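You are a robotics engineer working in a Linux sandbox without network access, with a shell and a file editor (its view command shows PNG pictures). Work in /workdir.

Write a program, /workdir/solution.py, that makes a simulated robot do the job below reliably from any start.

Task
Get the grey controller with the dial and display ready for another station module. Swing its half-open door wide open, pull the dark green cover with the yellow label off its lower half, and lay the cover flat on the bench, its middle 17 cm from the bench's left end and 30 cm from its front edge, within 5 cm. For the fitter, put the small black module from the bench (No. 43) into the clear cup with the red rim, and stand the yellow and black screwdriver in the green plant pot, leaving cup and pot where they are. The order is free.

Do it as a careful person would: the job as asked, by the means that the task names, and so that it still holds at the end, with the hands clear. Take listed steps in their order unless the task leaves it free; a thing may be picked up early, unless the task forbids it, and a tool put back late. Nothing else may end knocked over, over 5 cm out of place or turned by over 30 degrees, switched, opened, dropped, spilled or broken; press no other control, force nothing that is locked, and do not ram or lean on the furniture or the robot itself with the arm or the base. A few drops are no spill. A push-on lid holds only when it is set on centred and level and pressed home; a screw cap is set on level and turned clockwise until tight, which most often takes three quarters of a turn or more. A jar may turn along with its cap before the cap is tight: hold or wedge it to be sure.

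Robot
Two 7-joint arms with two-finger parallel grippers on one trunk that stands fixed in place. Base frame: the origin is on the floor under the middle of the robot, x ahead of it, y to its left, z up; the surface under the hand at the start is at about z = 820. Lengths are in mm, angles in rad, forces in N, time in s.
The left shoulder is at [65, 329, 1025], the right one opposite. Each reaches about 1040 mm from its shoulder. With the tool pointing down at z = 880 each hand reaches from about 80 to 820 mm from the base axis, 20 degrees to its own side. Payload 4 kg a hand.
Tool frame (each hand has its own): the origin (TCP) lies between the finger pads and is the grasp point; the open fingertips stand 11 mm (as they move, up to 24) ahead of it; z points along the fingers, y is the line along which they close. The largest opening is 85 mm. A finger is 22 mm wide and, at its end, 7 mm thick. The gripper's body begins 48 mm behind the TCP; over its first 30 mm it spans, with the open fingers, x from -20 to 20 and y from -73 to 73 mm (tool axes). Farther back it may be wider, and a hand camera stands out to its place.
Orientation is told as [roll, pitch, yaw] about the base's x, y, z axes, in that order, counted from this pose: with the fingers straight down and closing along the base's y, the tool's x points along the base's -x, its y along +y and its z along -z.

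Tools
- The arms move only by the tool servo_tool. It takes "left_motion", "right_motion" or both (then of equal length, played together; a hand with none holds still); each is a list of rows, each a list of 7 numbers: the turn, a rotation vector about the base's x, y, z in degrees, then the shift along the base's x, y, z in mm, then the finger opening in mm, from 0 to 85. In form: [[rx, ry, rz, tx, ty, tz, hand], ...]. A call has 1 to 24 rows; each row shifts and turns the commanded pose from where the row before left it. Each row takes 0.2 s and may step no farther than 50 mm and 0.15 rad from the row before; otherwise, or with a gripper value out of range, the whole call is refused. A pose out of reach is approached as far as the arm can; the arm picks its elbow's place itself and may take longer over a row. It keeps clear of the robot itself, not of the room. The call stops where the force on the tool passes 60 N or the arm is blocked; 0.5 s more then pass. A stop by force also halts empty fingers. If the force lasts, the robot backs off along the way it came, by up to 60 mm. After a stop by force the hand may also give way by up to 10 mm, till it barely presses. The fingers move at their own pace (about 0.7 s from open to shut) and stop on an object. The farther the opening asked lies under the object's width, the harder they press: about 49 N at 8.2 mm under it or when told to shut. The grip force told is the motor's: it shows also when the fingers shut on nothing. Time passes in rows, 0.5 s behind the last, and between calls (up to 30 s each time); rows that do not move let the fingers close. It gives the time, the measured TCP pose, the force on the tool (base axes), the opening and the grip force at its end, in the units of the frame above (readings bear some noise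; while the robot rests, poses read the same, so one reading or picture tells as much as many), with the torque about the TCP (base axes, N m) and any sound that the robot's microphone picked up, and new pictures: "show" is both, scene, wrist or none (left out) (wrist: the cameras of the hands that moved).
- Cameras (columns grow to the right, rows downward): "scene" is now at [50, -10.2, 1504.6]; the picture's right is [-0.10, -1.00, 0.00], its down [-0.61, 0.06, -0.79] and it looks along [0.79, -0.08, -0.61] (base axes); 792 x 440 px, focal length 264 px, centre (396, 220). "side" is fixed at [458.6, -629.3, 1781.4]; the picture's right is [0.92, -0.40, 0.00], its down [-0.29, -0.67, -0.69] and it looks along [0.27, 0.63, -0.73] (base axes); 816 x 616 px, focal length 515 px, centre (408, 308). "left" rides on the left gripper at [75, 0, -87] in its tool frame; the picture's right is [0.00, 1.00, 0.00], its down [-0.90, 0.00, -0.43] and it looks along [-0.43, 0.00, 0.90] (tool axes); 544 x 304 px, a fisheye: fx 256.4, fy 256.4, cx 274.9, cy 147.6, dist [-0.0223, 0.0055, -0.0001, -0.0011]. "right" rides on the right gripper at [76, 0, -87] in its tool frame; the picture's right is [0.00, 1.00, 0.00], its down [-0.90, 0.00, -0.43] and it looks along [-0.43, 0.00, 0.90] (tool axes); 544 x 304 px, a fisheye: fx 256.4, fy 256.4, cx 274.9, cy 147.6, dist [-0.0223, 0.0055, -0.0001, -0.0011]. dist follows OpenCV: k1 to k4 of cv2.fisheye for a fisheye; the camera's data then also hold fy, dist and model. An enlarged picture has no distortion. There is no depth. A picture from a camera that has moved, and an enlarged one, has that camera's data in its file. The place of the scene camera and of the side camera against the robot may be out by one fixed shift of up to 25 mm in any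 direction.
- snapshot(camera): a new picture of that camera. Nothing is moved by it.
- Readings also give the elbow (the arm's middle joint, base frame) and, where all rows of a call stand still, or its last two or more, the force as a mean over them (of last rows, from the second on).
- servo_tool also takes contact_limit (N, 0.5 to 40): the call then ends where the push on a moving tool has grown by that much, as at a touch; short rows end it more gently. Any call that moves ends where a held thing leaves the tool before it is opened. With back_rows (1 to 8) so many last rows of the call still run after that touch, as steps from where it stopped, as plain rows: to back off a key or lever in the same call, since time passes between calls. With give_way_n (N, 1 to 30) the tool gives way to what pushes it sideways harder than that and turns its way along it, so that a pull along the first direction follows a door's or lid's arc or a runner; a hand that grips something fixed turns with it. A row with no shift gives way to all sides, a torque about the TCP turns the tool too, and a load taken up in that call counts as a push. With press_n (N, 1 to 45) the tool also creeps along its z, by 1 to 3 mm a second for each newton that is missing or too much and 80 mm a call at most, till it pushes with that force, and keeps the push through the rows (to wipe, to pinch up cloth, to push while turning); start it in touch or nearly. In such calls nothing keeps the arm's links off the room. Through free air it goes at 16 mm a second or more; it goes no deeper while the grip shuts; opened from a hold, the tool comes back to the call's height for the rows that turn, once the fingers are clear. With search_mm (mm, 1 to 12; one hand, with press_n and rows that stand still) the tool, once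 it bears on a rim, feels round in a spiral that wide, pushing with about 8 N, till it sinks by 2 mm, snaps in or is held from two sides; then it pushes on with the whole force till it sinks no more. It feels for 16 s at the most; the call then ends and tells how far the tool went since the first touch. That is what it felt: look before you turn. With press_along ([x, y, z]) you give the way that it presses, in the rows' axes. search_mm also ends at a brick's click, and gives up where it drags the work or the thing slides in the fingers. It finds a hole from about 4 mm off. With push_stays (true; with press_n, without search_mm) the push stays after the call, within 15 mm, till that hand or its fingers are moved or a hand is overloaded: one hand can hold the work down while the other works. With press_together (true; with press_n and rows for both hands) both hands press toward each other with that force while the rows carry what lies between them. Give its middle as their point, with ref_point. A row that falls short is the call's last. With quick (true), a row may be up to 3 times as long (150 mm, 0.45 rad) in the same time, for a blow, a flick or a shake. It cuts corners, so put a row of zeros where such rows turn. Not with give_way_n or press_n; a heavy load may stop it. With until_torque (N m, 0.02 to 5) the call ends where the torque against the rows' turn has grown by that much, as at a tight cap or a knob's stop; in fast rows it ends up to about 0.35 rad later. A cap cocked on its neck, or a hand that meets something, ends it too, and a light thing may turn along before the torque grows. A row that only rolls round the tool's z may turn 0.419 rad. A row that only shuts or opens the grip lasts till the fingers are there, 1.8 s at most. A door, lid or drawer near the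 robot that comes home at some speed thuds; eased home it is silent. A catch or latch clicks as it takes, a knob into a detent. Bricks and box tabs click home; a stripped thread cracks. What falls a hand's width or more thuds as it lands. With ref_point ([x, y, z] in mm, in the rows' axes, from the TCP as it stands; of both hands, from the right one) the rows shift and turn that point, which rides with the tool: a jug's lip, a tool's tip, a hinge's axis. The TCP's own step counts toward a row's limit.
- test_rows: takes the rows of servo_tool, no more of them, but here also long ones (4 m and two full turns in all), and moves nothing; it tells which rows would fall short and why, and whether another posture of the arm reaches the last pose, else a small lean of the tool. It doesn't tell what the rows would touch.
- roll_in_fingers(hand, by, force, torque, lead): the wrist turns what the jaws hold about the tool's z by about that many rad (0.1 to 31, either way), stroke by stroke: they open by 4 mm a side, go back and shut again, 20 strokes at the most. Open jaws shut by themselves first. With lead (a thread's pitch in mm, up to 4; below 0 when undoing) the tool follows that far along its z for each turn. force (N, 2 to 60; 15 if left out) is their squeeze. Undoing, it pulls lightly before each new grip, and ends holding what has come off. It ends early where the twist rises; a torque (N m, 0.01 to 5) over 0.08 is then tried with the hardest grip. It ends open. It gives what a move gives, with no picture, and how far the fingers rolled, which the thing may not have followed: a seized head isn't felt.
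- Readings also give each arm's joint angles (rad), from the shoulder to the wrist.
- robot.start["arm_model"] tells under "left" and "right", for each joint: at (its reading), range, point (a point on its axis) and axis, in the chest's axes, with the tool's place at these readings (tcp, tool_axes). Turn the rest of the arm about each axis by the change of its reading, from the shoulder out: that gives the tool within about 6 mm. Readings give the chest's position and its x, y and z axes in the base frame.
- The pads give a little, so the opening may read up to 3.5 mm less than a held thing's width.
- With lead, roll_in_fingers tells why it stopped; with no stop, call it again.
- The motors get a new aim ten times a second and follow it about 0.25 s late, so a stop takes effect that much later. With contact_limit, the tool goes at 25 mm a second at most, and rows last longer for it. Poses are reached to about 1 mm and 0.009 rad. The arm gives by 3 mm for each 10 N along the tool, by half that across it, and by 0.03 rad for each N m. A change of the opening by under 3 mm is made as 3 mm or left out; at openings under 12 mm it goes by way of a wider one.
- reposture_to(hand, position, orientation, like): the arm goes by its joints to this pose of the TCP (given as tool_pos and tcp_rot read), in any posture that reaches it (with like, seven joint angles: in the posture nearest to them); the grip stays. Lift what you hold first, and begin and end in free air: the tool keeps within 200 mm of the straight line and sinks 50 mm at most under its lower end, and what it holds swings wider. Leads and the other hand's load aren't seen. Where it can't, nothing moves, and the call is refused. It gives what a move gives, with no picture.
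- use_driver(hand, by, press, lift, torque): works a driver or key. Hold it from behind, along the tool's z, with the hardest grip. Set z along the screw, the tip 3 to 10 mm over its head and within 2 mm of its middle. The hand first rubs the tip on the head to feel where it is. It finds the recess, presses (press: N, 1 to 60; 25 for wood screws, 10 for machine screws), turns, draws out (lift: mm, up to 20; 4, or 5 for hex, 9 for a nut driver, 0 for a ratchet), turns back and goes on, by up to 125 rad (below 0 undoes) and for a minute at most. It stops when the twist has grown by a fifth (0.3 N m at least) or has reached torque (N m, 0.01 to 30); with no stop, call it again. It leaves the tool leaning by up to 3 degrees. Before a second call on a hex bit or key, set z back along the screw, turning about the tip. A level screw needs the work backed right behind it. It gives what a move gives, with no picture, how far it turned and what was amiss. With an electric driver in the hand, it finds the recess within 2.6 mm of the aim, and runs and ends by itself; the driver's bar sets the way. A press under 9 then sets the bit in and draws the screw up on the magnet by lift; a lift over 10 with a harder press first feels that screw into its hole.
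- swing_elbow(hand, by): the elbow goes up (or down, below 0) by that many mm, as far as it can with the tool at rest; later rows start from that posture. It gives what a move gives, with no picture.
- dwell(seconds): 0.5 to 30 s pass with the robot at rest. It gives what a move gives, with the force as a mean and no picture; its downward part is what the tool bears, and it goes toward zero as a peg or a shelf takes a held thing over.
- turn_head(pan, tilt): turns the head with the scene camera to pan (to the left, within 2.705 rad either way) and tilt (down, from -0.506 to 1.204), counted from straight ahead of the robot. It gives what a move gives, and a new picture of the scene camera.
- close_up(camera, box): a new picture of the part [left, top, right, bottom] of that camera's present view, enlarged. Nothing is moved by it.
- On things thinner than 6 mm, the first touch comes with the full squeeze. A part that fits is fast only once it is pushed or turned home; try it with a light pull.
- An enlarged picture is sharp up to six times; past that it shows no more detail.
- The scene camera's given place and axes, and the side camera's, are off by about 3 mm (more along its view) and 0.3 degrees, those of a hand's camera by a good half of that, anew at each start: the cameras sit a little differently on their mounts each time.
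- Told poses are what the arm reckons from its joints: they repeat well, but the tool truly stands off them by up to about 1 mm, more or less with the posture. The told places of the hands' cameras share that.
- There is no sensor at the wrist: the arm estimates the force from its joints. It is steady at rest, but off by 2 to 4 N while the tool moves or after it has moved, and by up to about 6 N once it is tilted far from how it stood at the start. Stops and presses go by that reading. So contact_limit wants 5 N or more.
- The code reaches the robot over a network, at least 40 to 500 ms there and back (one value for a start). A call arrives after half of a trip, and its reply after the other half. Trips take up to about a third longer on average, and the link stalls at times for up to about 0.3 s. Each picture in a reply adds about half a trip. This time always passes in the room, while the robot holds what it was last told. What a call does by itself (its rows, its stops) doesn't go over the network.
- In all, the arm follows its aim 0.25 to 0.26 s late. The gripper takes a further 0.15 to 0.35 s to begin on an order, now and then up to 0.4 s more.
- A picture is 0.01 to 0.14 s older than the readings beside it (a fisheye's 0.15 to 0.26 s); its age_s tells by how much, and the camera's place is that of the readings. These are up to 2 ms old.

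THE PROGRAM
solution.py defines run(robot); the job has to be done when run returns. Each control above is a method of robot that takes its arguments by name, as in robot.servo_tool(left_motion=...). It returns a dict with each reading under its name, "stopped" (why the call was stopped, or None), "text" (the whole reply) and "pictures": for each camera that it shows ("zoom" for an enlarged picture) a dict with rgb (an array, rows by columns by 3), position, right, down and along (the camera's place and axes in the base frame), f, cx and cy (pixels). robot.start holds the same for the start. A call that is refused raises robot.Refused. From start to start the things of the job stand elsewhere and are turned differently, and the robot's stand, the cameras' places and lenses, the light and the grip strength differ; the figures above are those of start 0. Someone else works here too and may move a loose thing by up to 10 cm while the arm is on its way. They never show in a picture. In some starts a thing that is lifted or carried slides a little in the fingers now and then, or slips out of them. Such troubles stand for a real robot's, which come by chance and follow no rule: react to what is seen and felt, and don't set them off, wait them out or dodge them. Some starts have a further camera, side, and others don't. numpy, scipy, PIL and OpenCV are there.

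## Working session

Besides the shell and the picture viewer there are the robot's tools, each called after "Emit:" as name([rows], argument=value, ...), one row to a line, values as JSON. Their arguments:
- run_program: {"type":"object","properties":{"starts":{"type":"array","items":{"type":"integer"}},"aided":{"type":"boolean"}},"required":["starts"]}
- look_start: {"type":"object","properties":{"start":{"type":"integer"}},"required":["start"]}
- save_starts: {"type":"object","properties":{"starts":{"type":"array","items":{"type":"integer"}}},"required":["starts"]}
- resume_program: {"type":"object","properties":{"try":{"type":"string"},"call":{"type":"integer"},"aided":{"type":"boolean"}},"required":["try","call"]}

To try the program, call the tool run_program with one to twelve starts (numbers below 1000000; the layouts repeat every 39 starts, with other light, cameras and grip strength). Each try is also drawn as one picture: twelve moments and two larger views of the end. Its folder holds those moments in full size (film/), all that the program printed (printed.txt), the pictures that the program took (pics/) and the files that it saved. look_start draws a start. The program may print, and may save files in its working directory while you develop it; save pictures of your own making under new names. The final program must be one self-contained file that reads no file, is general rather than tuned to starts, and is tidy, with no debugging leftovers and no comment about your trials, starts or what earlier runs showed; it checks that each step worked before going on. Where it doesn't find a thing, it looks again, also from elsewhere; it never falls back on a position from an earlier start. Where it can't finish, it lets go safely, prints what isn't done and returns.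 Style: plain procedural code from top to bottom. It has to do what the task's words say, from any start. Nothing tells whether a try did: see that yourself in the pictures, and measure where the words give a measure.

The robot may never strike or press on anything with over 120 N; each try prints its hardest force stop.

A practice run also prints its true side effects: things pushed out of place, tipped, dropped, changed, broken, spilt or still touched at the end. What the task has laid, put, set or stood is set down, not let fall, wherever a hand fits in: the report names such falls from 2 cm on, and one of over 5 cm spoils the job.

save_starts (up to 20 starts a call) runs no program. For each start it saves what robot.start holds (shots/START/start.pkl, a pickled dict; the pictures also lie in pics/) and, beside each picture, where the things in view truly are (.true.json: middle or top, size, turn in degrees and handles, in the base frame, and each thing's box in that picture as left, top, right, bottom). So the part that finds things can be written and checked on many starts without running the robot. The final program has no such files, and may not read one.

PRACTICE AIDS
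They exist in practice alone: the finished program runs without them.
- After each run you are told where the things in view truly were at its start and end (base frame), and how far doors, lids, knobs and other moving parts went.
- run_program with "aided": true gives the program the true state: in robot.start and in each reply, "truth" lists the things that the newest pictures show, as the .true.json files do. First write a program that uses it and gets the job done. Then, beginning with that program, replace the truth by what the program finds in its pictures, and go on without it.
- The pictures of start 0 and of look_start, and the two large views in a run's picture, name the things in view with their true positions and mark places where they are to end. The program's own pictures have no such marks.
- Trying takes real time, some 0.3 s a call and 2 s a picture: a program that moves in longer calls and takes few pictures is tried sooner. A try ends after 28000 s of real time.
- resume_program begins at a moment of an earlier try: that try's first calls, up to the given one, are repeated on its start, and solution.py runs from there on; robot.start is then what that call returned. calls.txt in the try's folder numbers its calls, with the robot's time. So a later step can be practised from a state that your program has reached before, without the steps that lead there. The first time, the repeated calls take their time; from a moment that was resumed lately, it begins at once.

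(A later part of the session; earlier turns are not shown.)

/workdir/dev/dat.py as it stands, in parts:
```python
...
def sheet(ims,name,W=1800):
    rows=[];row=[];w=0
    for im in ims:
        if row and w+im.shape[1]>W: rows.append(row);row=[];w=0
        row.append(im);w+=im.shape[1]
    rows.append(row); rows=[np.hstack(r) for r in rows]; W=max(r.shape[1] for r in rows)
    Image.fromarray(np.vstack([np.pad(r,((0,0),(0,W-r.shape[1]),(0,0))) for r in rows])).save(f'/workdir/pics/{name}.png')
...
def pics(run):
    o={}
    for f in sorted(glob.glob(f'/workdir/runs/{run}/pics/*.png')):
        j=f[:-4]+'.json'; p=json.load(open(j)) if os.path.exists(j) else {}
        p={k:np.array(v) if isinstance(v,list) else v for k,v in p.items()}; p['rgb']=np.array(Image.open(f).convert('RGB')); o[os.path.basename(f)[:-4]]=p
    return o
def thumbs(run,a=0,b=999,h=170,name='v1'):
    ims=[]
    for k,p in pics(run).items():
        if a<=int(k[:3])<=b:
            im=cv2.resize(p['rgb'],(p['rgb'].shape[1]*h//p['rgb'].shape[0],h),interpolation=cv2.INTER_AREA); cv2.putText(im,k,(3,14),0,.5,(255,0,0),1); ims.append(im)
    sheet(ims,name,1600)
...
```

View /workdir/pics/v1.png

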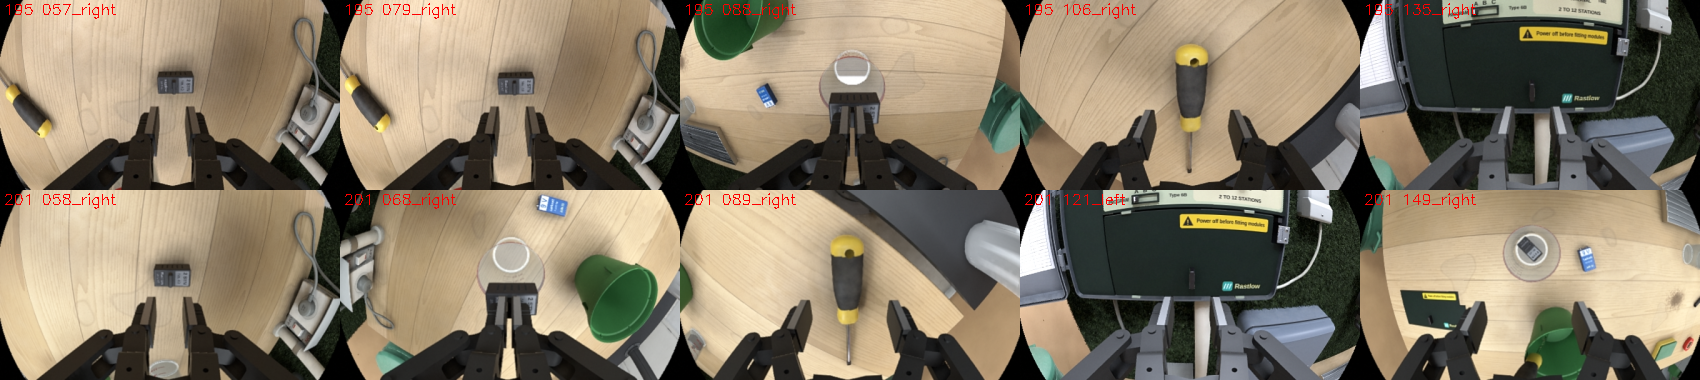

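Emit:
run_program(starts=[205,207,209,211,213,215,218,221,224,227,230,233])

```text
start 205: the program ran to its end; ended at 1117 s after 426 calls; force stops 0; side effects: cup tipped; cup was pushed out of place; cup was dropped, not set down; picture: runs/020_start205/film.png
truly, at the start (base frame, mm): controller door middle [725.0, 149.0, 1277.0], turned to 80.0 degrees (shut 0.0, open 165.0); terminal cover middle [874.0, -30.0, 1224.0], turned -90.0 degrees; bench top top [565.0, -480.0, 820.0], turned -90.0 degrees; station module middle [613.0, 75.0, 837.0], turned -82.0 degrees; catch cup middle [670.0, -7.0, 868.0], turned 71.0 degrees; flat screwdriver middle [246.0, 42.0, 835.0], turned 120.0 degrees; plastic plant pot middle [471.0, -222.0, 880.0], turned 35.0 degrees; door latch middle [603.0, 134.0, 1258.0], turned to 0.0 degrees (shut 90.0, open 0.0); block battery middle [616.0, -249.0, 828.0], turned -70.0 degrees; sponge middle [330.0, -600.0, 836.0]
truly, at the end (base frame, mm): controller door middle [840.0, 307.0, 1277.0], turned to 160.7 degrees (shut 0.0, open 165.0); terminal cover middle [874.0, -30.0, 1224.0], turned -90.0 degrees; bench top top [565.0, -480.0, 820.0], turned -90.0 degrees; station module middle [217.0, 807.0, 16.0], turned -10.0 degrees; catch cup middle [216.0, 820.0, 35.0], turned -31.0 degrees; flat screwdriver middle [466.0, -184.0, 926.0], turned -84.0 degrees; plastic plant pot middle [471.0, -222.0, 880.0], turned 34.0 degrees; insulating tape middle [300.0, -800.0, 829.0], turned -90.0 degrees; sponge middle [330.0, -600.0, 836.0]; cross screwdriver middle [270.0, -1050.0, 835.0], turned -90.0 degrees; barbed elbow middle [487.0, -902.0, 831.0], turned -90.0 degrees; pipe offcut middle [500.0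, -760.0, 828.0], turned -60.0 degrees; barbed tee middle [487.0, -968.0, 831.0], turned -90.0 degrees
truly, parts that move: controller door turns from 0 (shut) to 165 (open) degrees: 80 at the start, 80 to 160.7 on the way, 160.7 at the end; door latch turns from 90 (shut) to 0 (open) degrees: 0 at the start, 0 to 0 on the way, 0 at the end; controller dial turns from 0 (shut) to 315 (open) degrees: 0 at the start, 0 to 0 on the way, 0 at the end; drip timer door turns from 0 (shut) to 115 (open) degrees: 0 at the start, 0 to 0 on the way, 0 at the end; rain bypass switch slides from 0 (shut) to 13 (open) mm: -0 at the start, -0 to -0 on the way, -0 at the end; station one bleed lever turns from 0 (shut) to 90 (open) degrees: 0 at the start, 0 to 0 on the way, 0 at the end; receiver antenna turns from 0 (shut) to 90 (open) degrees: 0 at the start, 0 to 0 on the way, 0 at the end; controller start button slides from 0 (shut) to 2 (open) mm: -0 at the start, -0 to -0 on the way, -0 at the end
Not done: put the module into the cup; lay the cover on the bench

start 207: the program ran to its end; ended at 343 s after 145 calls; force stops 0; side effects: none; picture: runs/020_start207/film.png
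truly, at the start (base frame, mm): controller door middle [725.0, 149.0, 1277.0], turned to 80.0 degrees (shut 0.0, open 165.0); terminal cover middle [874.0, -30.0, 1224.0], turned -90.0 degrees; bench top top [565.0, -480.0, 820.0], turned -90.0 degrees; station module middle [613.0, 75.0, 837.0], turned -82.0 degrees; catch cup middle [606.0, -131.0, 868.0], turned 66.0 degrees; flat screwdriver middle [287.0, 51.0, 835.0], turned 11.0 degrees; plastic plant pot middle [441.0, -154.0, 880.0], turned 82.0 degrees; door latch middle [603.0, 134.0, 1258.0], turned to 0.0 degrees (shut 90.0, open 0.0); block battery middle [616.0, -249.0, 828.0], turned -70.0 degrees; sponge middle [330.0, -600.0, 836.0]
truly, at the end (base frame, mm): controller door middle [839.0, 307.0, 1277.0], turned to 160.3 degrees (shut 0.0, open 165.0); terminal cover middle [486.0, 113.0, 829.0], turned -90.0 degrees; bench top top [565.0, -480.0, 820.0], turned -90.0 degrees; station module middle [603.0, -124.0, 835.0], turned -122.0 degrees; catch cup middle [606.0, -125.0, 868.0], turned 67.0 degrees; flat screwdriver middle [482.0, -157.0, 924.0], turned -173.0 degrees; plastic plant pot middle [441.0, -154.0, 880.0], turned 82.0 degrees; insulating tape middle [300.0, -800.0, 829.0], turned -90.0 degrees; sponge middle [330.0, -600.0, 836.0]; cross screwdriver middle [270.0, -1050.0, 835.0], turned -90.0 degrees; barbed elbow middle [487.0, -902.0, 831.0], turned -90.0 degrees; pipe offcut middle [500.0, -760.0, 828.0], turned -60.0 degrees; barbed tee middle [487.0, -968.0, 831.0], turned -90.0 degrees
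truly, parts that move: controller door turns from 0 (shut) to 165 (open) degrees: 80 at the start, 80 to 160.3 on the way, 160.3 at the end; door latch turns from 90 (shut) to 0 (open) degrees: 0 at the start, 0 to 0 on the way, 0 at the end; drip timer door turns from 0 (shut) to 115 (open) degrees: 0 at the start, 0 to 0 on the way, 0 at the end; controller dial turns from 0 (shut) to 315 (open) degrees: 0 at the start, 0 to 0 on the way, 0 at the end; station one bleed lever turns from 0 (shut) to 90 (open) degrees: 0 at the start, 0 to 0 on the way, 0 at the end; controller start button slides from 0 (shut) to 2 (open) mm: -0 at the start, -0 to -0 on the way, -0 at the end; receiver antenna turns from 0 (shut) to 90 (open) degrees: 0 at the start, 0 to 0 on the way, 0 at the end; next button slides from 0 (shut) to 2 (open) mm: -0 at the start, -0 to -0 on the way, -0 at the end
All done.

start 209: the program ran to its end; ended at 427 s after 172 calls; force stops 0; side effects: none; picture: runs/020_start209/film.png
truly, at the start (base frame, mm): controller door middle [775.0, 199.0, 1277.0], turned to 80.0 degrees (shut 0.0, open 165.0); terminal cover middle [924.0, 20.0, 1224.0], turned -90.0 degrees; bench top top [615.0, -430.0, 820.0], turned -90.0 degrees; station module middle [663.0, 125.0, 837.0], turned -82.0 degrees; catch cup middle [554.0, -68.0, 868.0], turned 135.0 degrees; flat screwdriver middle [303.0, -222.0, 835.0], turned -115.0 degrees; plastic plant pot middle [679.0, -379.0, 880.0], turned 110.0 degrees; door latch middle [653.0, 184.0, 1258.0], turned to 0.0 degrees (shut 90.0, open 0.0); sponge middle [380.0, -550.0, 836.0]; block battery middle [666.0, -199.0, 828.0], turned -70.0 degrees
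truly, at the end (base frame, mm): controller door middle [889.0, 357.0, 1277.0], turned to 160.1 degrees (shut 0.0, open 165.0); terminal cover middle [545.0, 171.0, 829.0], turned -90.0 degrees; bench top top [615.0, -430.0, 820.0], turned -90.0 degrees; station module middle [548.0, -60.0, 841.0], turned 173.0 degrees; catch cup middle [549.0, -63.0, 868.0], turned 136.0 degrees; flat screwdriver middle [719.0, -354.0, 927.0], turned -157.0 degrees; plastic plant pot middle [682.0, -377.0, 880.0], turned 110.0 degrees; insulating tape middle [350.0, -750.0, 829.0], turned -90.0 degrees; cross screwdriver middle [320.0, -1000.0, 835.0], turned -90.0 degrees; sponge middle [380.0, -550.0, 836.0]; barbed elbow middle [537.0, -852.0, 831.0], turned -90.0 degrees
truly, parts that move: controller door turns from 0 (shut) to 165 (open) degrees: 80 at the start, 80 to 160.1 on the way, 160.1 at the end; door latch turns from 90 (shut) to 0 (open) degrees: 0 at the start, 0 to 0 on the way, 0 at the end; station one bleed lever turns from 0 (shut) to 90 (open) degrees: 0 at the start, 0 to 0 on the way, 0 at the end; drip timer door turns from 0 (shut) to 115 (open) degrees: 0 at the start, 0 to 0 on the way, 0 at the end; controller dial turns from 0 (shut) to 315 (open) degrees: 0 at the start, 0 to 0 on the way, 0 at the end; receiver antenna turns from 0 (shut) to 90 (open) degrees: 0 at the start, 0 to 0 on the way, 0 at the end; controller start button slides from 0 (shut) to 2 (open) mm: -0 at the start, -0 to -0 on the way, -0 at the end; next button slides from 0 (shut) to 2 (open) mm: -0 at the start, -0 to -0 on the way, -0 at the end
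All done.

start 211: the program ran to its end; ended at 277 s after 123 calls; force stops 0; side effects: none; picture: runs/020_start211/film.png
truly, at the start (base frame, mm): controller door middle [725.0, 149.0, 1277.0], turned to 80.0 degrees (shut 0.0, open 165.0); terminal cover middle [874.0, -30.0, 1224.0], turned -90.0 degrees; bench top top [565.0, -480.0, 820.0], turned -90.0 degrees; station module middle [613.0, 75.0, 837.0], turned -82.0 degrees; catch cup middle [658.0, -90.0, 868.0], turned 139.0 degrees; flat screwdriver middle [266.0, -146.0, 835.0], turned 107.0 degrees; plastic plant pot middle [456.0, -204.0, 880.0], turned -40.0 degrees; door latch middle [603.0, 134.0, 1258.0], turned to 0.0 degrees (shut 90.0, open 0.0); block battery middle [616.0, -249.0, 828.0], turned -70.0 degrees; sponge middle [330.0, -600.0, 836.0]
truly, at the end (base frame, mm): controller door middle [841.0, 307.0, 1277.0], turned to 160.9 degrees (shut 0.0, open 165.0); terminal cover middle [489.0, 119.0, 829.0], turned -90.0 degrees; bench top top [565.0, -480.0, 820.0], turned -90.0 degrees; station module middle [656.0, -93.0, 841.0], turned -5.0 degrees; catch cup middle [655.0, -93.0, 868.0], turned 137.0 degrees; flat screwdriver middle [434.0, -235.0, 926.0], turned 61.0 degrees; plastic plant pot middle [456.0, -204.0, 880.0], turned -40.0 degrees; insulating tape middle [300.0, -800.0, 829.0], turned -90.0 degrees; sponge middle [330.0, -600.0, 836.0]; cross screwdriver middle [270.0, -1050.0, 835.0], turned -90.0 degrees; barbed elbow middle [487.0, -902.0, 831.0], turned -90.0 degrees; pipe offcut middle [500.0, -760.0, 828.0], turned -60.0 degrees; barbed tee middle [487.0, -968.0, 831.0], turned -90.0 degrees
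truly, parts that move: controller door turns from 0 (shut) to 165 (open) degrees: 80 at the start, 80 to 160.9 on the way, 160.9 at the end; door latch turns from 90 (shut) to 0 (open) degrees: 0 at the start, 0 to 0 on the way, 0 at the end; drip timer door turns from 0 (shut) to 115 (open) degrees: 0 at the start, 0 to 0 on the way, 0 at the end; rain bypass switch slides from 0 (shut) to 13 (open) mm: -0 at the start, -0 to -0 on the way, -0 at the end; station one bleed lever turns from 0 (shut) to 90 (open) degrees: 0 at the start, 0 to 0 on the way, 0 at the end; controller dial turns from 0 (shut) to 315 (open) degrees: 0 at the start, 0 to 0 on the way, 0 at the end; receiver antenna turns from 0 (shut) to 90 (open) degrees: 0 at the start, 0 to 0 on the way, 0 at the end; controller start button slides from 0 (shut) to 2 (open) mm: -0 at the start, -0 to -0 on the way, -0 at the end
All done.

start 213: the program ran to its end; ended at 509 s after 264 calls; force stops 0; side effects: none; picture: runs/020_start213/film.png
truly, at the start (base frame, mm): controller door middle [775.0, 299.0, 1277.0], turned to 80.0 degrees (shut 0.0, open 165.0); terminal cover middle [924.0, 120.0, 1224.0], turned -90.0 degrees; bench top top [615.0, -330.0, 820.0], turned -90.0 degrees; station module middle [663.0, 225.0, 837.0], turned -82.0 degrees; catch cup middle [687.0, 110.0, 868.0], turned 45.0 degrees; flat screwdriver middle [352.0, 323.0, 835.0], turned -142.0 degrees; plastic plant pot middle [562.0, -378.0, 880.0], turned 85.0 degrees; door latch middle [653.0, 284.0, 1258.0], turned to 0.0 degrees (shut 90.0, open 0.0); sponge middle [380.0, -450.0, 836.0]; insulating tape middle [350.0, -650.0, 829.0], turned -90.0 degrees; catch cup middle [705.0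, -460.0, 868.0], turned -90.0 degrees; pipe offcut middle [550.0, -610.0, 828.0], turned -60.0 degrees
truly, at the end (base frame, mm): controller door middle [889.0, 457.0, 1277.0], turned to 160.2 degrees (shut 0.0, open 165.0); terminal cover middle [542.0, 271.0, 829.0], turned -90.0 degrees; bench top top [615.0, -330.0, 820.0], turned -90.0 degrees; station module middle [685.0, 114.0, 835.0], turned -147.0 degrees; catch cup middle [683.0, 112.0, 868.0], turned 42.0 degrees; flat screwdriver middle [605.0, -356.0, 925.0], turned -144.0 degrees; plastic plant pot middle [562.0, -378.0, 880.0], turned 85.0 degrees; cross screwdriver middle [320.0, -900.0, 835.0], turned -90.0 degrees; insulating tape middle [350.0, -650.0, 829.0], turned -90.0 degrees; barbed tee middle [537.0, -818.0, 831.0], turned -90.0 degrees; barbed elbow middle [537.0, -752.0, 831.0], turned -90.0 degrees
truly, parts that move: controller door turns from 0 (shut) to 165 (open) degrees: 80 at the start, 80 to 160.2 on the way, 160.2 at the end; door latch turns from 90 (shut) to 0 (open) degrees: 0 at the start, 0 to 0 on the way, 0 at the end; station one bleed lever turns from 0 (shut) to 90 (open) degrees: 0 at the start, 0 to 0 on the way, 0 at the end; station one diaphragm stem slides from 0 (shut) to 6 (open) mm: -0 at the start, -0 to -0 on the way, -0 at the end; station three bleed lever turns from 0 (shut) to 90 (open) degrees: 0 at the start, 0 to 0 on the way, 0 at the end; drip timer door turns from 0 (shut) to 115 (open) degrees: 0 at the start, 0 to 0 on the way, 0 at the end; receiver antenna turns from 0 (shut) to 90 (open) degrees: 0 at the start, 0 to 0 on the way, 0 at the end; station five bleed lever turns from 0 (shut) to 90 (open) degrees: 0 at the start, 0 to 0 on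 the way, 0 at the end
All done.

start 215: the program ran to its end; ended at 256 s after 121 calls; force stops 0; side effects: none; picture: runs/020_start215/film.png
truly, at the start (base frame, mm): controller door middle [725.0, 149.0, 1277.0], turned to 80.0 degrees (shut 0.0, open 165.0); terminal cover middle [874.0, -30.0, 1224.0], turned -90.0 degrees; bench top top [565.0, -480.0, 820.0], turned -90.0 degrees; station module middle [613.0, 75.0, 837.0], turned -82.0 degrees; catch cup middle [475.0, -53.0, 868.0], turned 177.0 degrees; flat screwdriver middle [299.0, -123.0, 835.0], turned 137.0 degrees; plastic plant pot middle [657.0, -417.0, 880.0], turned -92.0 degrees; door latch middle [603.0, 134.0, 1258.0], turned to 0.0 degrees (shut 90.0, open 0.0); block battery middle [616.0, -249.0, 828.0], turned -70.0 degrees; sponge middle [330.0, -600.0, 836.0]
truly, at the end (base frame, mm): controller door middle [840.0, 307.0, 1277.0], turned to 160.5 degrees (shut 0.0, open 165.0); terminal cover middle [480.0, 113.0, 829.0], turned -90.0 degrees; bench top top [565.0, -480.0, 820.0], turned -90.0 degrees; station module middle [473.0, -50.0, 841.0], turned -162.0 degrees; catch cup middle [477.0, -50.0, 868.0], turned 177.0 degrees; flat screwdriver middle [687.0, -441.0, 926.0], turned 154.0 degrees; plastic plant pot middle [657.0, -417.0, 880.0], turned -92.0 degrees; insulating tape middle [300.0, -800.0, 829.0], turned -90.0 degrees; sponge middle [330.0, -600.0, 836.0]; cross screwdriver middle [270.0, -1050.0, 835.0], turned -90.0 degrees; barbed elbow middle [487.0, -902.0, 831.0], turned -90.0 degrees; pipe offcut middle [500.0, -760.0, 828.0], turned -60.0 degrees; barbed tee middle [487.0, -968.0, 831.0], turned -90.0 degrees
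truly, parts that move: controller door turns from 0 (shut) to 165 (open) degrees: 80 at the start, 80 to 160.5 on the way, 160.5 at the end; door latch turns from 90 (shut) to 0 (open) degrees: 0 at the start, 0 to 0 on the way, 0 at the end; controller dial turns from 0 (shut) to 315 (open) degrees: 0 at the start, 0 to 0 on the way, 0 at the end; drip timer door turns from 0 (shut) to 115 (open) degrees: 0 at the start, 0 to 0 on the way, 0 at the end; controller start button slides from 0 (shut) to 2 (open) mm: -0 at the start, -0 to -0 on the way, -0 at the end; receiver antenna turns from 0 (shut) to 90 (open) degrees: 0 at the start, 0 to 0 on the way, 0 at the end; next button slides from 0 (shut) to 2 (open) mm: -0 at the start, -0 to -0 on the way, -0 at the end; station one bleed lever turns from 0 (shut) to 90 (open) degrees: 0 at the start, 0 to 0 on the way, 0 at the end
All done.

start 218: the program ran to its end; ended at 287 s after 124 calls; force stops 0; side effects: none; picture: runs/020_start218/film.png
truly, at the start (base frame, mm): controller door middle [725.0, 99.0, 1277.0], turned to 80.0 degrees (shut 0.0, open 165.0); terminal cover middle [874.0, -80.0, 1224.0], turned -90.0 degrees; bench top top [565.0, -530.0, 820.0], turned -90.0 degrees; station module middle [613.0, 25.0, 837.0], turned -82.0 degrees; catch cup middle [590.0, -148.0, 868.0], turned -132.0 degrees; flat screwdriver middle [347.0, -159.0, 835.0], turned 113.0 degrees; plastic plant pot middle [577.0, -461.0, 880.0], turned -156.0 degrees; door latch middle [603.0, 84.0, 1258.0], turned to 0.0 degrees (shut 90.0, open 0.0); block battery middle [616.0, -299.0, 828.0], turned -70.0 degrees; sponge middle [330.0, -650.0, 836.0]
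truly, at the end (base frame, mm): controller door middle [836.0, 256.0, 1277.0], turned to 159.1 degrees (shut 0.0, open 165.0); terminal cover middle [482.0, 64.0, 829.0], turned -90.0 degrees; bench top top [565.0, -530.0, 820.0], turned -90.0 degrees; station module middle [584.0, -151.0, 841.0], turned -17.0 degrees; catch cup middle [586.0, -151.0, 868.0], turned -133.0 degrees; flat screwdriver middle [578.0, -501.0, 927.0], turned 94.0 degrees; plastic plant pot middle [577.0, -461.0, 880.0], turned -156.0 degrees; insulating tape middle [300.0, -850.0, 829.0], turned -90.0 degrees; sponge middle [330.0, -650.0, 836.0]; pipe offcut middle [500.0, -810.0, 828.0], turned -60.0 degrees; cross screwdriver middle [270.0, -1100.0, 835.0], turned -90.0 degrees; barbed elbow middle [487.0, -952.0, 831.0], turned -90.0 degrees
truly, parts that move: controller door turns from 0 (shut) to 165 (open) degrees: 80 at the start, 80 to 159.1 on the way, 159.1 at the end; door latch turns from 90 (shut) to 0 (open) degrees: 0 at the start, 0 to 0 on the way, 0 at the end; drip timer door turns from 0 (shut) to 115 (open) degrees: 0 at the start, 0 to 0 on the way, 0 at the end; controller dial turns from 0 (shut) to 315 (open) degrees: 0 at the start, 0 to 0 on the way, 0 at the end; station one bleed lever turns from 0 (shut) to 90 (open) degrees: 0 at the start, 0 to 0 on the way, 0 at the end; controller start button slides from 0 (shut) to 2 (open) mm: -0 at the start, -0 to -0 on the way, -0 at the end; receiver antenna turns from 0 (shut) to 90 (open) degrees: 0 at the start, 0 to 0 on the way, 0 at the end; next button slides from 0 (shut) to 2 (open) mm: -0 at the start, -0 to -0 on the way, -0 at the end
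All done.

start 221: the program ran to its end; ended at 268 s after 124 calls; force stops 0; side effects: none; picture: runs/020_start221/film.png
truly, at the start (base frame, mm): controller door middle [725.0, 149.0, 1277.0], turned to 80.0 degrees (shut 0.0, open 165.0); terminal cover middle [874.0, -30.0, 1224.0], turned -90.0 degrees; bench top top [565.0, -480.0, 820.0], turned -90.0 degrees; station module middle [613.0, 75.0, 837.0], turned -82.0 degrees; catch cup middle [564.0, -58.0, 868.0], turned -52.0 degrees; flat screwdriver middle [336.0, -259.0, 835.0], turned -96.0 degrees; plastic plant pot middle [568.0, -389.0, 880.0], turned -113.0 degrees; door latch middle [603.0, 134.0, 1258.0], turned to 0.0 degrees (shut 90.0, open 0.0); block battery middle [616.0, -249.0, 828.0], turned -70.0 degrees; sponge middle [330.0, -600.0, 836.0]
truly, at the end (base frame, mm): controller door middle [841.0, 308.0, 1277.0], turned to 161.1 degrees (shut 0.0, open 165.0); terminal cover middle [492.0, 119.0, 829.0], turned -90.0 degrees; bench top top [565.0, -480.0, 820.0], turned -90.0 degrees; station module middle [558.0, -57.0, 841.0], turned -175.0 degrees; catch cup middle [562.0, -58.0, 868.0], turned -53.0 degrees; flat screwdriver middle [601.0, -406.0, 924.0], turned 153.0 degrees; plastic plant pot middle [568.0, -389.0, 880.0], turned -113.0 degrees; insulating tape middle [300.0, -800.0, 829.0], turned -90.0 degrees; sponge middle [330.0, -600.0, 836.0]; cross screwdriver middle [270.0, -1050.0, 835.0], turned -90.0 degrees; barbed elbow middle [487.0, -902.0, 831.0], turned -90.0 degrees; pipe offcut middle [500.0, -760.0, 828.0], turned -60.0 degrees; barbed tee middle [487.0, -968.0, 831.0], turned -90.0 degrees
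truly, parts that move: controller door turns from 0 (shut) to 165 (open) degrees: 80 at the start, 80 to 161.1 on the way, 161.1 at the end; door latch turns from 90 (shut) to 0 (open) degrees: 0 at the start, 0 to 0 on the way, 0 at the end; controller dial turns from 0 (shut) to 315 (open) degrees: 0 at the start, 0 to 0 on the way, 0 at the end; drip timer door turns from 0 (shut) to 115 (open) degrees: 0 at the start, 0 to 0 on the way, 0 at the end; controller start button slides from 0 (shut) to 2 (open) mm: -0 at the start, -0 to -0 on the way, -0 at the end; next button slides from 0 (shut) to 2 (open) mm: -0 at the start, -0 to -0 on the way, -0 at the end; program slider slides from 0 (shut) to 20 (open) mm: 0 at the start, 0 to 0 on the way, 0 at the end; plus button slides from 0 (shut) to 2 (open) mm: -0 at the start, -0 to -0 on the way, -0 at the end
All done.

start 224: the program ran to its end; ended at 263 s after 128 calls; force stops 0; side effects: none; picture: runs/020_start224/film.png
truly, at the start (base frame, mm): controller door middle [725.0, 249.0, 1277.0], turned to 80.0 degrees (shut 0.0, open 165.0); terminal cover middle [874.0, 70.0, 1224.0], turned -90.0 degrees; bench top top [565.0, -380.0, 820.0], turned -90.0 degrees; station module middle [613.0, 175.0, 837.0], turned -82.0 degrees; catch cup middle [521.0, -1.0, 868.0], turned -17.0 degrees; flat screwdriver middle [332.0, 241.0, 835.0], turned 87.0 degrees; plastic plant pot middle [466.0, -384.0, 880.0], turned -173.0 degrees; door latch middle [603.0, 234.0, 1258.0], turned to 0.0 degrees (shut 90.0, open 0.0); sponge middle [330.0, -500.0, 836.0]; catch cup middle [655.0, -510.0, 868.0], turned -90.0 degrees; block battery middle [616.0, -149.0, 828.0], turned -70.0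 degrees
truly, at the end (base frame, mm): controller door middle [840.0, 407.0, 1277.0], turned to 160.6 degrees (shut 0.0, open 165.0); terminal cover middle [492.0, 218.0, 829.0], turned -90.0 degrees; bench top top [565.0, -380.0, 820.0], turned -90.0 degrees; station module middle [520.0, 4.0, 841.0], turned 175.0 degrees; catch cup middle [523.0, 0.0, 868.0], turned -17.0 degrees; flat screwdriver middle [490.0, -347.0, 929.0], turned -120.0 degrees; plastic plant pot middle [467.0, -382.0, 880.0], turned -173.0 degrees; insulating tape middle [300.0, -700.0, 829.0], turned -90.0 degrees; cross screwdriver middle [270.0, -950.0, 835.0], turned -90.0 degrees; barbed elbow middle [487.0, -802.0, 831.0], turned -90.0 degrees; barbed tee middle [487.0, -868.0, 831.0], turned -90.0 degrees; samples tray middle [510.0, -840.0, 840.0], turned -90.0 degrees; sponge middle [330.0, -500.0, 836.0]; pipe offcut middle [500.0, -660.0, 828.0], turned -60.0 degrees
truly, parts that move: controller door turns from 0 (shut) to 165 (open) degrees: 80 at the start, 80 to 160.6 on the way, 160.6 at the end; door latch turns from 90 (shut) to 0 (open) degrees: 0 at the start, 0 to 0 on the way, 0 at the end; drip timer door turns from 0 (shut) to 115 (open) degrees: 0 at the start, 0 to 0 on the way, 0 at the end; station one bleed lever turns from 0 (shut) to 90 (open) degrees: 0 at the start, 0 to 0 on the way, 0 at the end; controller dial turns from 0 (shut) to 315 (open) degrees: 0 at the start, 0 to 0 on the way, 0 at the end; station three bleed lever turns from 0 (shut) to 90 (open) degrees: 0 at the start, 0 to 0 on the way, 0 at the end; receiver antenna turns from 0 (shut) to 90 (open) degrees: 0 at the start, 0 to 0 on the way, 0 at the end; controller start button slides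 from 0 (shut) to 2 (open) mm: -0 at the start, -0 to -0 on the way, -0 at the end
All done.

start 227: the program ran to its end; ended at 264 s after 127 calls; force stops 0; side effects: none; picture: runs/020_start227/film.png
truly, at the start (base frame, mm): controller door middle [775.0, 149.0, 1277.0], turned to 80.0 degrees (shut 0.0, open 165.0); terminal cover middle [924.0, -30.0, 1224.0], turned -90.0 degrees; bench top top [615.0, -480.0, 820.0], turned -90.0 degrees; station module middle [663.0, 75.0, 837.0], turned -82.0 degrees; catch cup middle [541.0, -184.0, 868.0], turned -127.0 degrees; flat screwdriver middle [290.0, 87.0, 835.0], turned -70.0 degrees; plastic plant pot middle [716.0, -387.0, 880.0], turned 14.0 degrees; door latch middle [653.0, 134.0, 1258.0], turned to 0.0 degrees (shut 90.0, open 0.0); sponge middle [380.0, -600.0, 836.0]; block battery middle [666.0, -249.0, 828.0], turned -70.0 degrees
truly, at the end (base frame, mm): controller door middle [886.0, 306.0, 1277.0], turned to 159.0 degrees (shut 0.0, open 165.0); terminal cover middle [535.0, 113.0, 829.0], turned -90.0 degrees; bench top top [615.0, -480.0, 820.0], turned -90.0 degrees; station module middle [542.0, -187.0, 841.0], turned 9.0 degrees; catch cup middle [543.0, -184.0, 868.0], turned -127.0 degrees; flat screwdriver middle [755.0, -392.0, 927.0], turned -178.0 degrees; plastic plant pot middle [716.0, -387.0, 880.0], turned 14.0 degrees; insulating tape middle [350.0, -800.0, 829.0], turned -90.0 degrees; sponge middle [380.0, -600.0, 836.0]; cross screwdriver middle [320.0, -1050.0, 835.0], turned -90.0 degrees
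truly, parts that move: controller door turns from 0 (shut) to 165 (open) degrees: 80 at the start, 80 to 159 on the way, 159 at the end; door latch turns from 90 (shut) to 0 (open) degrees: 0 at the start, 0 to 0 on the way, 0 at the end; drip timer door turns from 0 (shut) to 115 (open) degrees: 0 at the start, 0 to 0 on the way, 0 at the end; station one bleed lever turns from 0 (shut) to 90 (open) degrees: 0 at the start, 0 to 0 on the way, 0 at the end; rain bypass switch slides from 0 (shut) to 13 (open) mm: -0 at the start, -0 to -0 on the way, -0 at the end; controller dial turns from 0 (shut) to 315 (open) degrees: 0 at the start, 0 to 0 on the way, 0 at the end; receiver antenna turns from 0 (shut) to 90 (open) degrees: 0 at the start, 0 to 0 on the way, 0 at the end; rain sensor test pin slides from 0 (shut) to 4 (open) mm: -0 at the start, -0 to -0 on the way, -0 at the end
All done.

start 230: the program ran to its end; ended at 949 s after 372 calls; force stops 0; side effects: none; picture: runs/020_start230/film.png
truly, at the start (base frame, mm): controller door middle [825.0, 149.0, 1277.0], turned to 80.0 degrees (shut 0.0, open 165.0); terminal cover middle [974.0, -30.0, 1224.0], turned -90.0 degrees; bench top top [665.0, -480.0, 820.0], turned -90.0 degrees; station module middle [713.0, 75.0, 837.0], turned -82.0 degrees; catch cup middle [584.0, -94.0, 868.0], turned -79.0 degrees; flat screwdriver middle [389.0, 165.0, 835.0], turned 2.0 degrees; plastic plant pot middle [578.0, -276.0, 880.0], turned 49.0 degrees; sponge middle [430.0, -600.0, 836.0]; door latch middle [703.0, 134.0, 1258.0], turned to 0.0 degrees (shut 90.0, open 0.0)
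truly, at the end (base frame, mm): controller door middle [939.0, 307.0, 1277.0], turned to 160.1 degrees (shut 0.0, open 165.0); terminal cover middle [581.0, 122.0, 829.0], turned 90.0 degrees; bench top top [665.0, -480.0, 820.0], turned -90.0 degrees; station module middle [591.0, -89.0, 841.0], turned -175.0 degrees; catch cup middle [587.0, -92.0, 868.0], turned -73.0 degrees; flat screwdriver middle [612.0, -257.0, 926.0], turned -148.0 degrees; plastic plant pot middle [578.0, -276.0, 880.0], turned 49.0 degrees; insulating tape middle [400.0, -800.0, 829.0], turned -90.0 degrees; sponge middle [430.0, -600.0, 836.0]; cross screwdriver middle [370.0, -1050.0, 835.0], turned -90.0 degrees
truly, parts that move: controller door turns from 0 (shut) to 165 (open) degrees: 80 at the start, 80 to 160.1 on the way, 160.1 at the end; door latch turns from 90 (shut) to 0 (open) degrees: 0 at the start, 0 to 0 on the way, 0 at the end; drip timer door turns from 0 (shut) to 115 (open) degrees: 0 at the start, 0 to 0 on the way, 0 at the end; controller dial turns from 0 (shut) to 315 (open) degrees: 0 at the start, 0 to 0 on the way, 0 at the end; station one bleed lever turns from 0 (shut) to 90 (open) degrees: 0 at the start, 0 to 0 on the way, 0 at the end; controller start button slides from 0 (shut) to 2 (open) mm: -0 at the start, -0 to -0 on the way, -0 at the end; receiver antenna turns from 0 (shut) to 90 (open) degrees: 0 at the start, 0 to 0 on the way, 0 at the end; next button slides from 0 (shut) to 2 (open) mm: -0 at the start, -0 to -0 on the way, -0 at the end
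All done.

start 233: the program ran to its end; ended at 870 s after 317 calls; force stops 0; side effects: flat screwdriver on the floor; picture: runs/020_start233/film.png
truly, at the start (base frame, mm): controller door middle [725.0, 199.0, 1277.0], turned to 80.0 degrees (shut 0.0, open 165.0); terminal cover middle [874.0, 20.0, 1224.0], turned -90.0 degrees; bench top top [565.0, -430.0, 820.0], turned -90.0 degrees; station module middle [613.0, 125.0, 837.0], turned -82.0 degrees; catch cup middle [583.0, 3.0, 868.0], turned 74.0 degrees; flat screwdriver middle [318.0, -104.0, 835.0], turned 76.0 degrees; plastic plant pot middle [497.0, -145.0, 880.0], turned 175.0 degrees; door latch middle [603.0, 184.0, 1258.0], turned to 0.0 degrees (shut 90.0, open 0.0); sponge middle [330.0, -550.0, 836.0]; block battery middle [616.0, -199.0, 828.0], turned -70.0 degrees; catch cup middle [655.0, -560.0, 868.0], turned -90.0 degrees
truly, at the end (base frame, mm): controller door middle [838.0, 357.0, 1277.0], turned to 159.9 degrees (shut 0.0, open 165.0); terminal cover middle [488.0, 168.0, 829.0], turned -89.0 degrees; bench top top [565.0, -430.0, 820.0], turned -90.0 degrees; station module middle [576.0, 4.0, 835.0], turned -92.0 degrees; catch cup middle [582.0, 5.0, 868.0], turned 73.0 degrees; flat screwdriver middle [325.0, 105.0, 13.0], turned 131.0 degrees; plastic plant pot middle [497.0, -145.0, 880.0], turned 175.0 degrees; insulating tape middle [300.0, -750.0, 829.0], turned -90.0 degrees; cross screwdriver middle [270.0, -1000.0, 835.0], turned -90.0 degrees; sponge middle [330.0, -550.0, 836.0]; barbed elbow middle [487.0, -852.0, 831.0], turned -90.0 degrees; barbed tee middle [487.0, -918.0, 831.0], turned -90.0 degrees; pipe offcut middle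 [500.0, -710.0, 828.0], turned -60.0 degrees; samples tray middle [510.0, -890.0, 840.0], turned -90.0 degrees
truly, parts that move: controller door turns from 0 (shut) to 165 (open) degrees: 80 at the start, 80 to 159.9 on the way, 159.9 at the end; door latch turns from 90 (shut) to 0 (open) degrees: 0 at the start, 0 to 0 on the way, 0 at the end; controller dial turns from 0 (shut) to 315 (open) degrees: 0 at the start, 0 to 0 on the way, 0 at the end; station one bleed lever turns from 0 (shut) to 90 (open) degrees: 0 at the start, 0 to 0 on the way, 0 at the end; drip timer door turns from 0 (shut) to 115 (open) degrees: 0 at the start, 0 to 0 on the way, 0 at the end; receiver antenna turns from 0 (shut) to 90 (open) degrees: 0 at the start, 0 to 0 on the way, 0 at the end; controller start button slides from 0 (shut) to 2 (open) mm: -0 at the start, -0 to -0 on the way, -0 at the end; next button slides from 0 (shut) to 2 (open) mm: -0 at the start, -0 to -0 on the way, -0 at the end
Not done: stand the screwdriver in the pot
```

```bash
cd /workdir
sed -n 38,110p runs/020_start205/calls.txt | awk '{printf "%s:%s:%s  ",$1,$2,$4}'; cd dev && OMP_NUM_THREADS=1 python3 -c "
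from dat import *
thumbs('020_start205',40,150,220,'v1')"
```

```text
38:91.0:close_up  39:92.3:close_up  40:99.4:reposture_to  41:101.4:reposture_to  42:102.8:servo_tool  43:104.0:servo_tool  44:104.0:snapshot  45:104.1:close_up  46:105.3:servo_tool  47:107.8:servo_tool  48:109.4:servo_tool  49:110.6:servo_tool  50:112.0:servo_tool  51:113.3:servo_tool  52:115.3:servo_tool  53:118.6:reposture_to  54:121.4:reposture_to  55:122.4:turn_head  56:122.5:close_up  57:123.9:close_up  58:130.3:reposture_to  59:132.2:reposture_to  60:133.8:servo_tool  61:135.0:servo_tool  62:135.1:snapshot  63:135.2:close_up  64:136.4:servo_tool  65:138.7:servo_tool  66:140.8:servo_tool  67:142.0:servo_tool  68:147.5:servo_tool  69:148.9:servo_tool  70:148.9:snapshot  71:150.2:servo_tool  72:153.4:servo_tool  73:154.7:servo_tool  74:157.1:servo_tool  75:161.8:reposture_to  76:166.1:reposture_to  77:167.1:turn_head  78:167.2:close_up  79:172.4:reposture_to  80:175.4:reposture_to  81:175.5:snapshot  82:175.9:close_up  83:176.3:close_up  84:180.4:reposture_to  85:183.3:reposture_to  86:186.5:reposture_to  87:188.9:reposture_to  88:188.9:snapshot  89:192.4:reposture_to  90:195.2:reposture_to  91:200.0:reposture_to  92:202.6:reposture_to  93:202.6:snapshot  94:207.4:reposture_to  95:210.1:reposture_to  96:213.4:reposture_to  97:217.1:reposture_to  98:217.2:snapshot  99:221.4:reposture_to  100:224.3:reposture_to  101:229.8:reposture_to  102:232.9:reposture_to  103:232.9:snapshot  104:237.7:reposture_to  105:241.2:reposture_to  106:242.3:turn_head  107:242.4:close_up  108:247.0:reposture_to  109:248.9:reposture_to  110:249.0:snapshot  
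```

View /workdir/pics/v1.png

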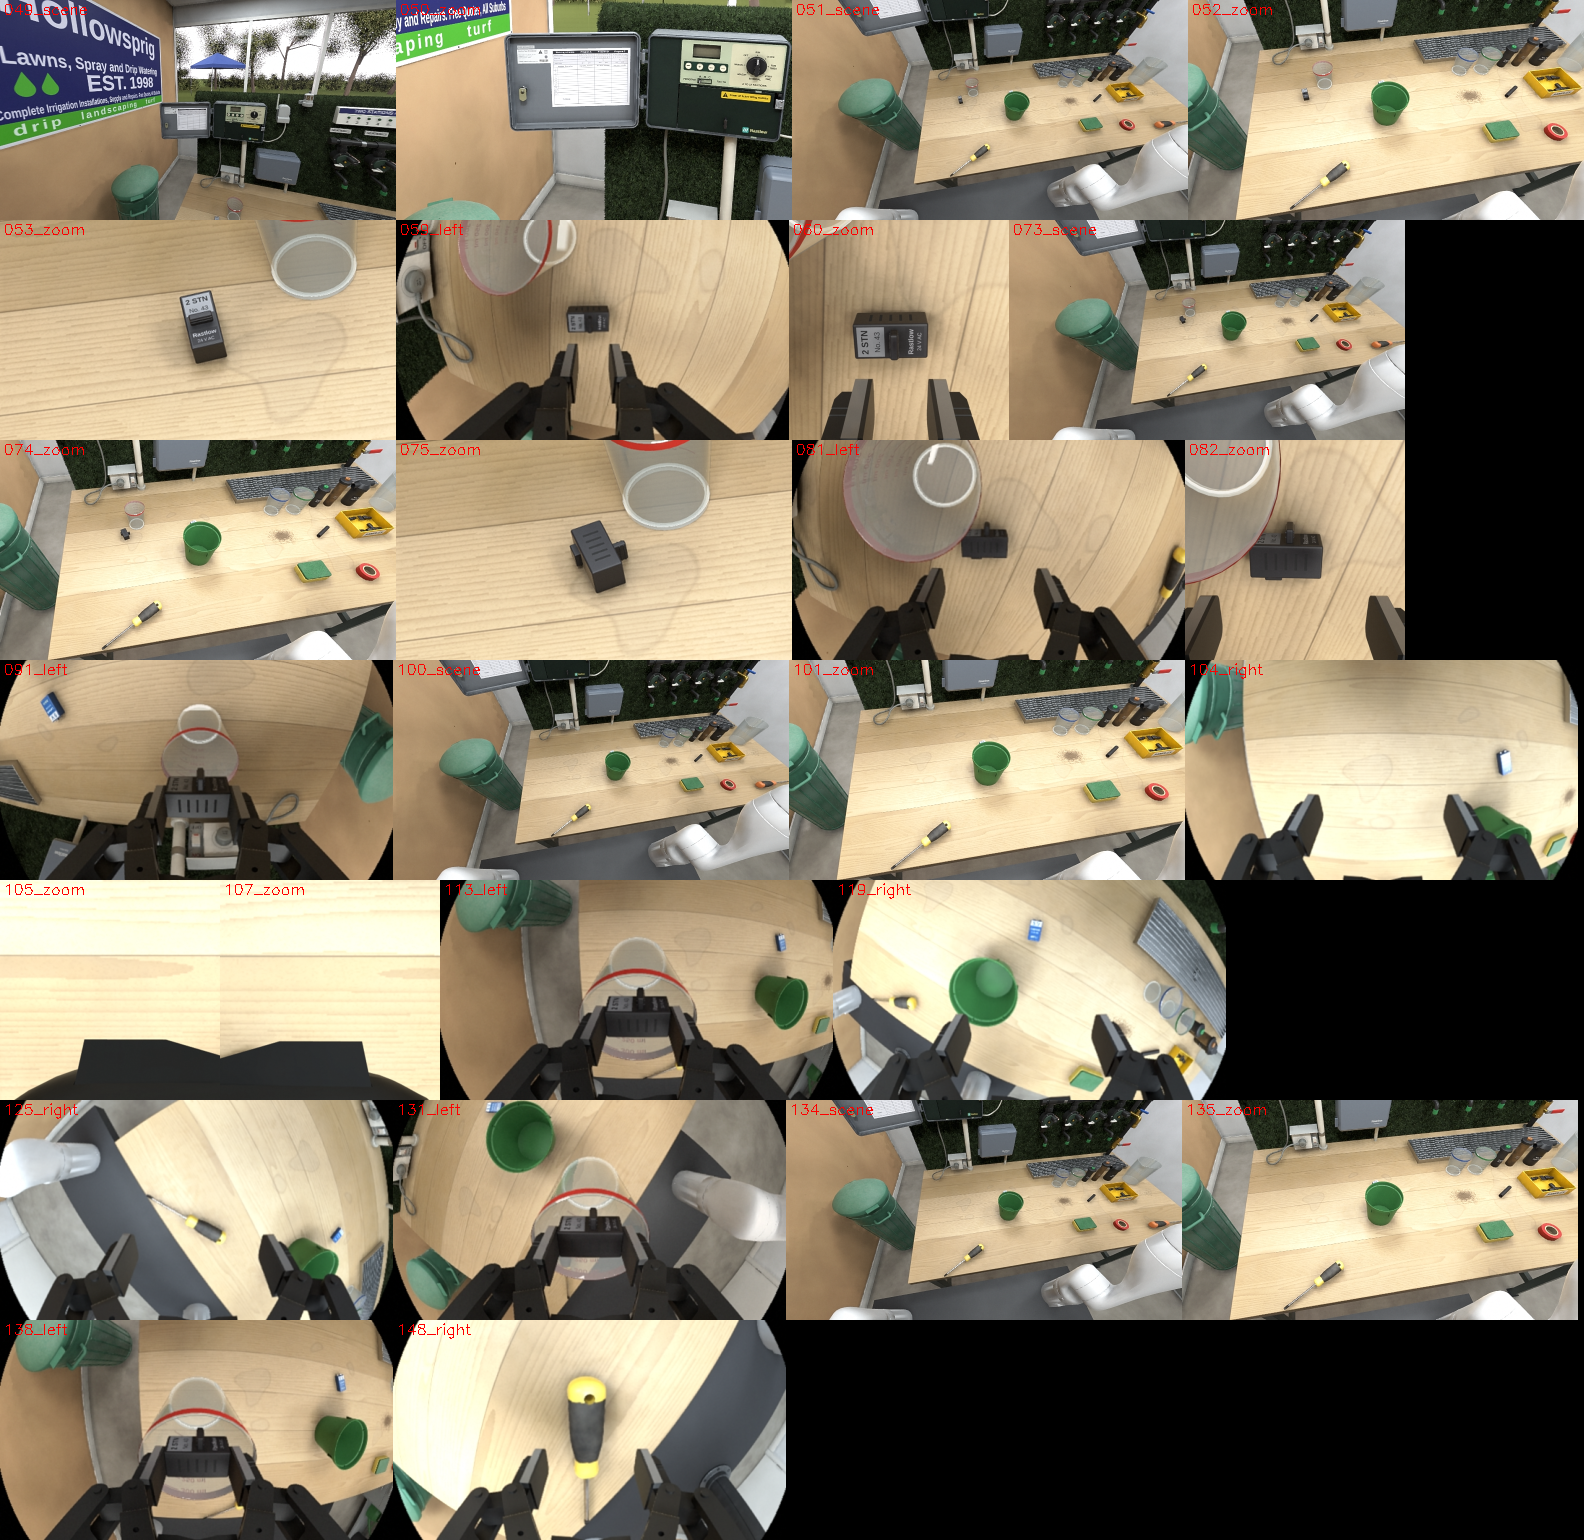

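```bash
cd /workdir; sed -n 55,150p runs/020_start233/calls.txt | awk '{printf "%s:%s:%s  ",$1,$2,substr($4,1,5)}'; cd dev && OMP_NUM_THREADS=1 python3 -c "
from dat import *
ims=[]
for k,p in pics('020_start233').items():
    if 70<int(k[:3])<215 and k[4:]!='scene':
        im=cv2.resize(p['rgb'],(p['rgb'].shape[1]*200//p['rgb'].shape[0],200),interpolation=cv2.INTER_AREA); cv2.putText(im,k,(3,14),0,.5,(255,0,0),1); ims.append(im)
sheet(ims,'v1',1500)"
```

```text
55:145.1:repos  56:148.8:repos  57:150.1:turn_  58:150.6:close  59:153.4:turn_  60:153.9:close  61:161.5:repos  62:163.5:repos  63:165.8:repos  64:167.7:servo  65:169.1:servo  66:169.4:snaps  67:171.6:servo  68:174.2:servo  69:176.1:servo  70:177.5:servo  71:179.6:servo  72:181.5:servo  73:185.8:repos  74:189.3:repos  75:190.6:turn_  76:191.1:close  77:196.1:repos  78:199.3:repos  79:199.7:snaps  80:203.9:repos  81:207.6:repos  82:211.1:repos  83:213.7:repos  84:214.0:snaps  85:218.2:repos  86:221.2:repos  87:225.2:repos  88:227.7:repos  89:228.1:snaps  90:232.9:repos  91:234.9:repos  92:241.5:repos  93:243.6:repos  94:245.7:repos  95:247.6:servo  96:249.1:servo  97:249.4:snaps  98:251.8:servo  99:256.8:repos  100:259.9:repos  101:261.2:turn_  102:261.7:close  103:266.7:repos  104:269.8:repos  105:270.2:snaps  106:275.0:repos  107:278.1:repos  108:281.7:repos  109:283.9:repos  110:284.2:snaps  111:288.7:repos  112:292.0:repos  113:303.5:repos  114:306.5:repos  115:309.0:repos  116:311.6:servo  117:313.1:servo  118:313.4:snaps  119:315.5:servo  120:320.3:repos  121:323.0:repos  122:324.3:turn_  123:324.8:close  124:330.5:repos  125:333.8:repos  126:334.3:snaps  127:338.7:repos  128:342.2:repos  129:345.4:repos  130:347.7:repos  131:348.0:snaps  132:353.2:repos  133:355.5:repos  134:368.3:repos  135:371.5:repos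  136:373.5:repos  137:378.7:repos  138:379.9:servo  139:381.4:servo  140:381.8:snaps  141:384.2:servo  142:385.9:servo  143:391.2:repos  144:392.9:repos  145:395.9:repos  146:399.5:servo  147:403.1:repos  148:404.4:turn_  149:404.9:close  150:411.0:repos  
```

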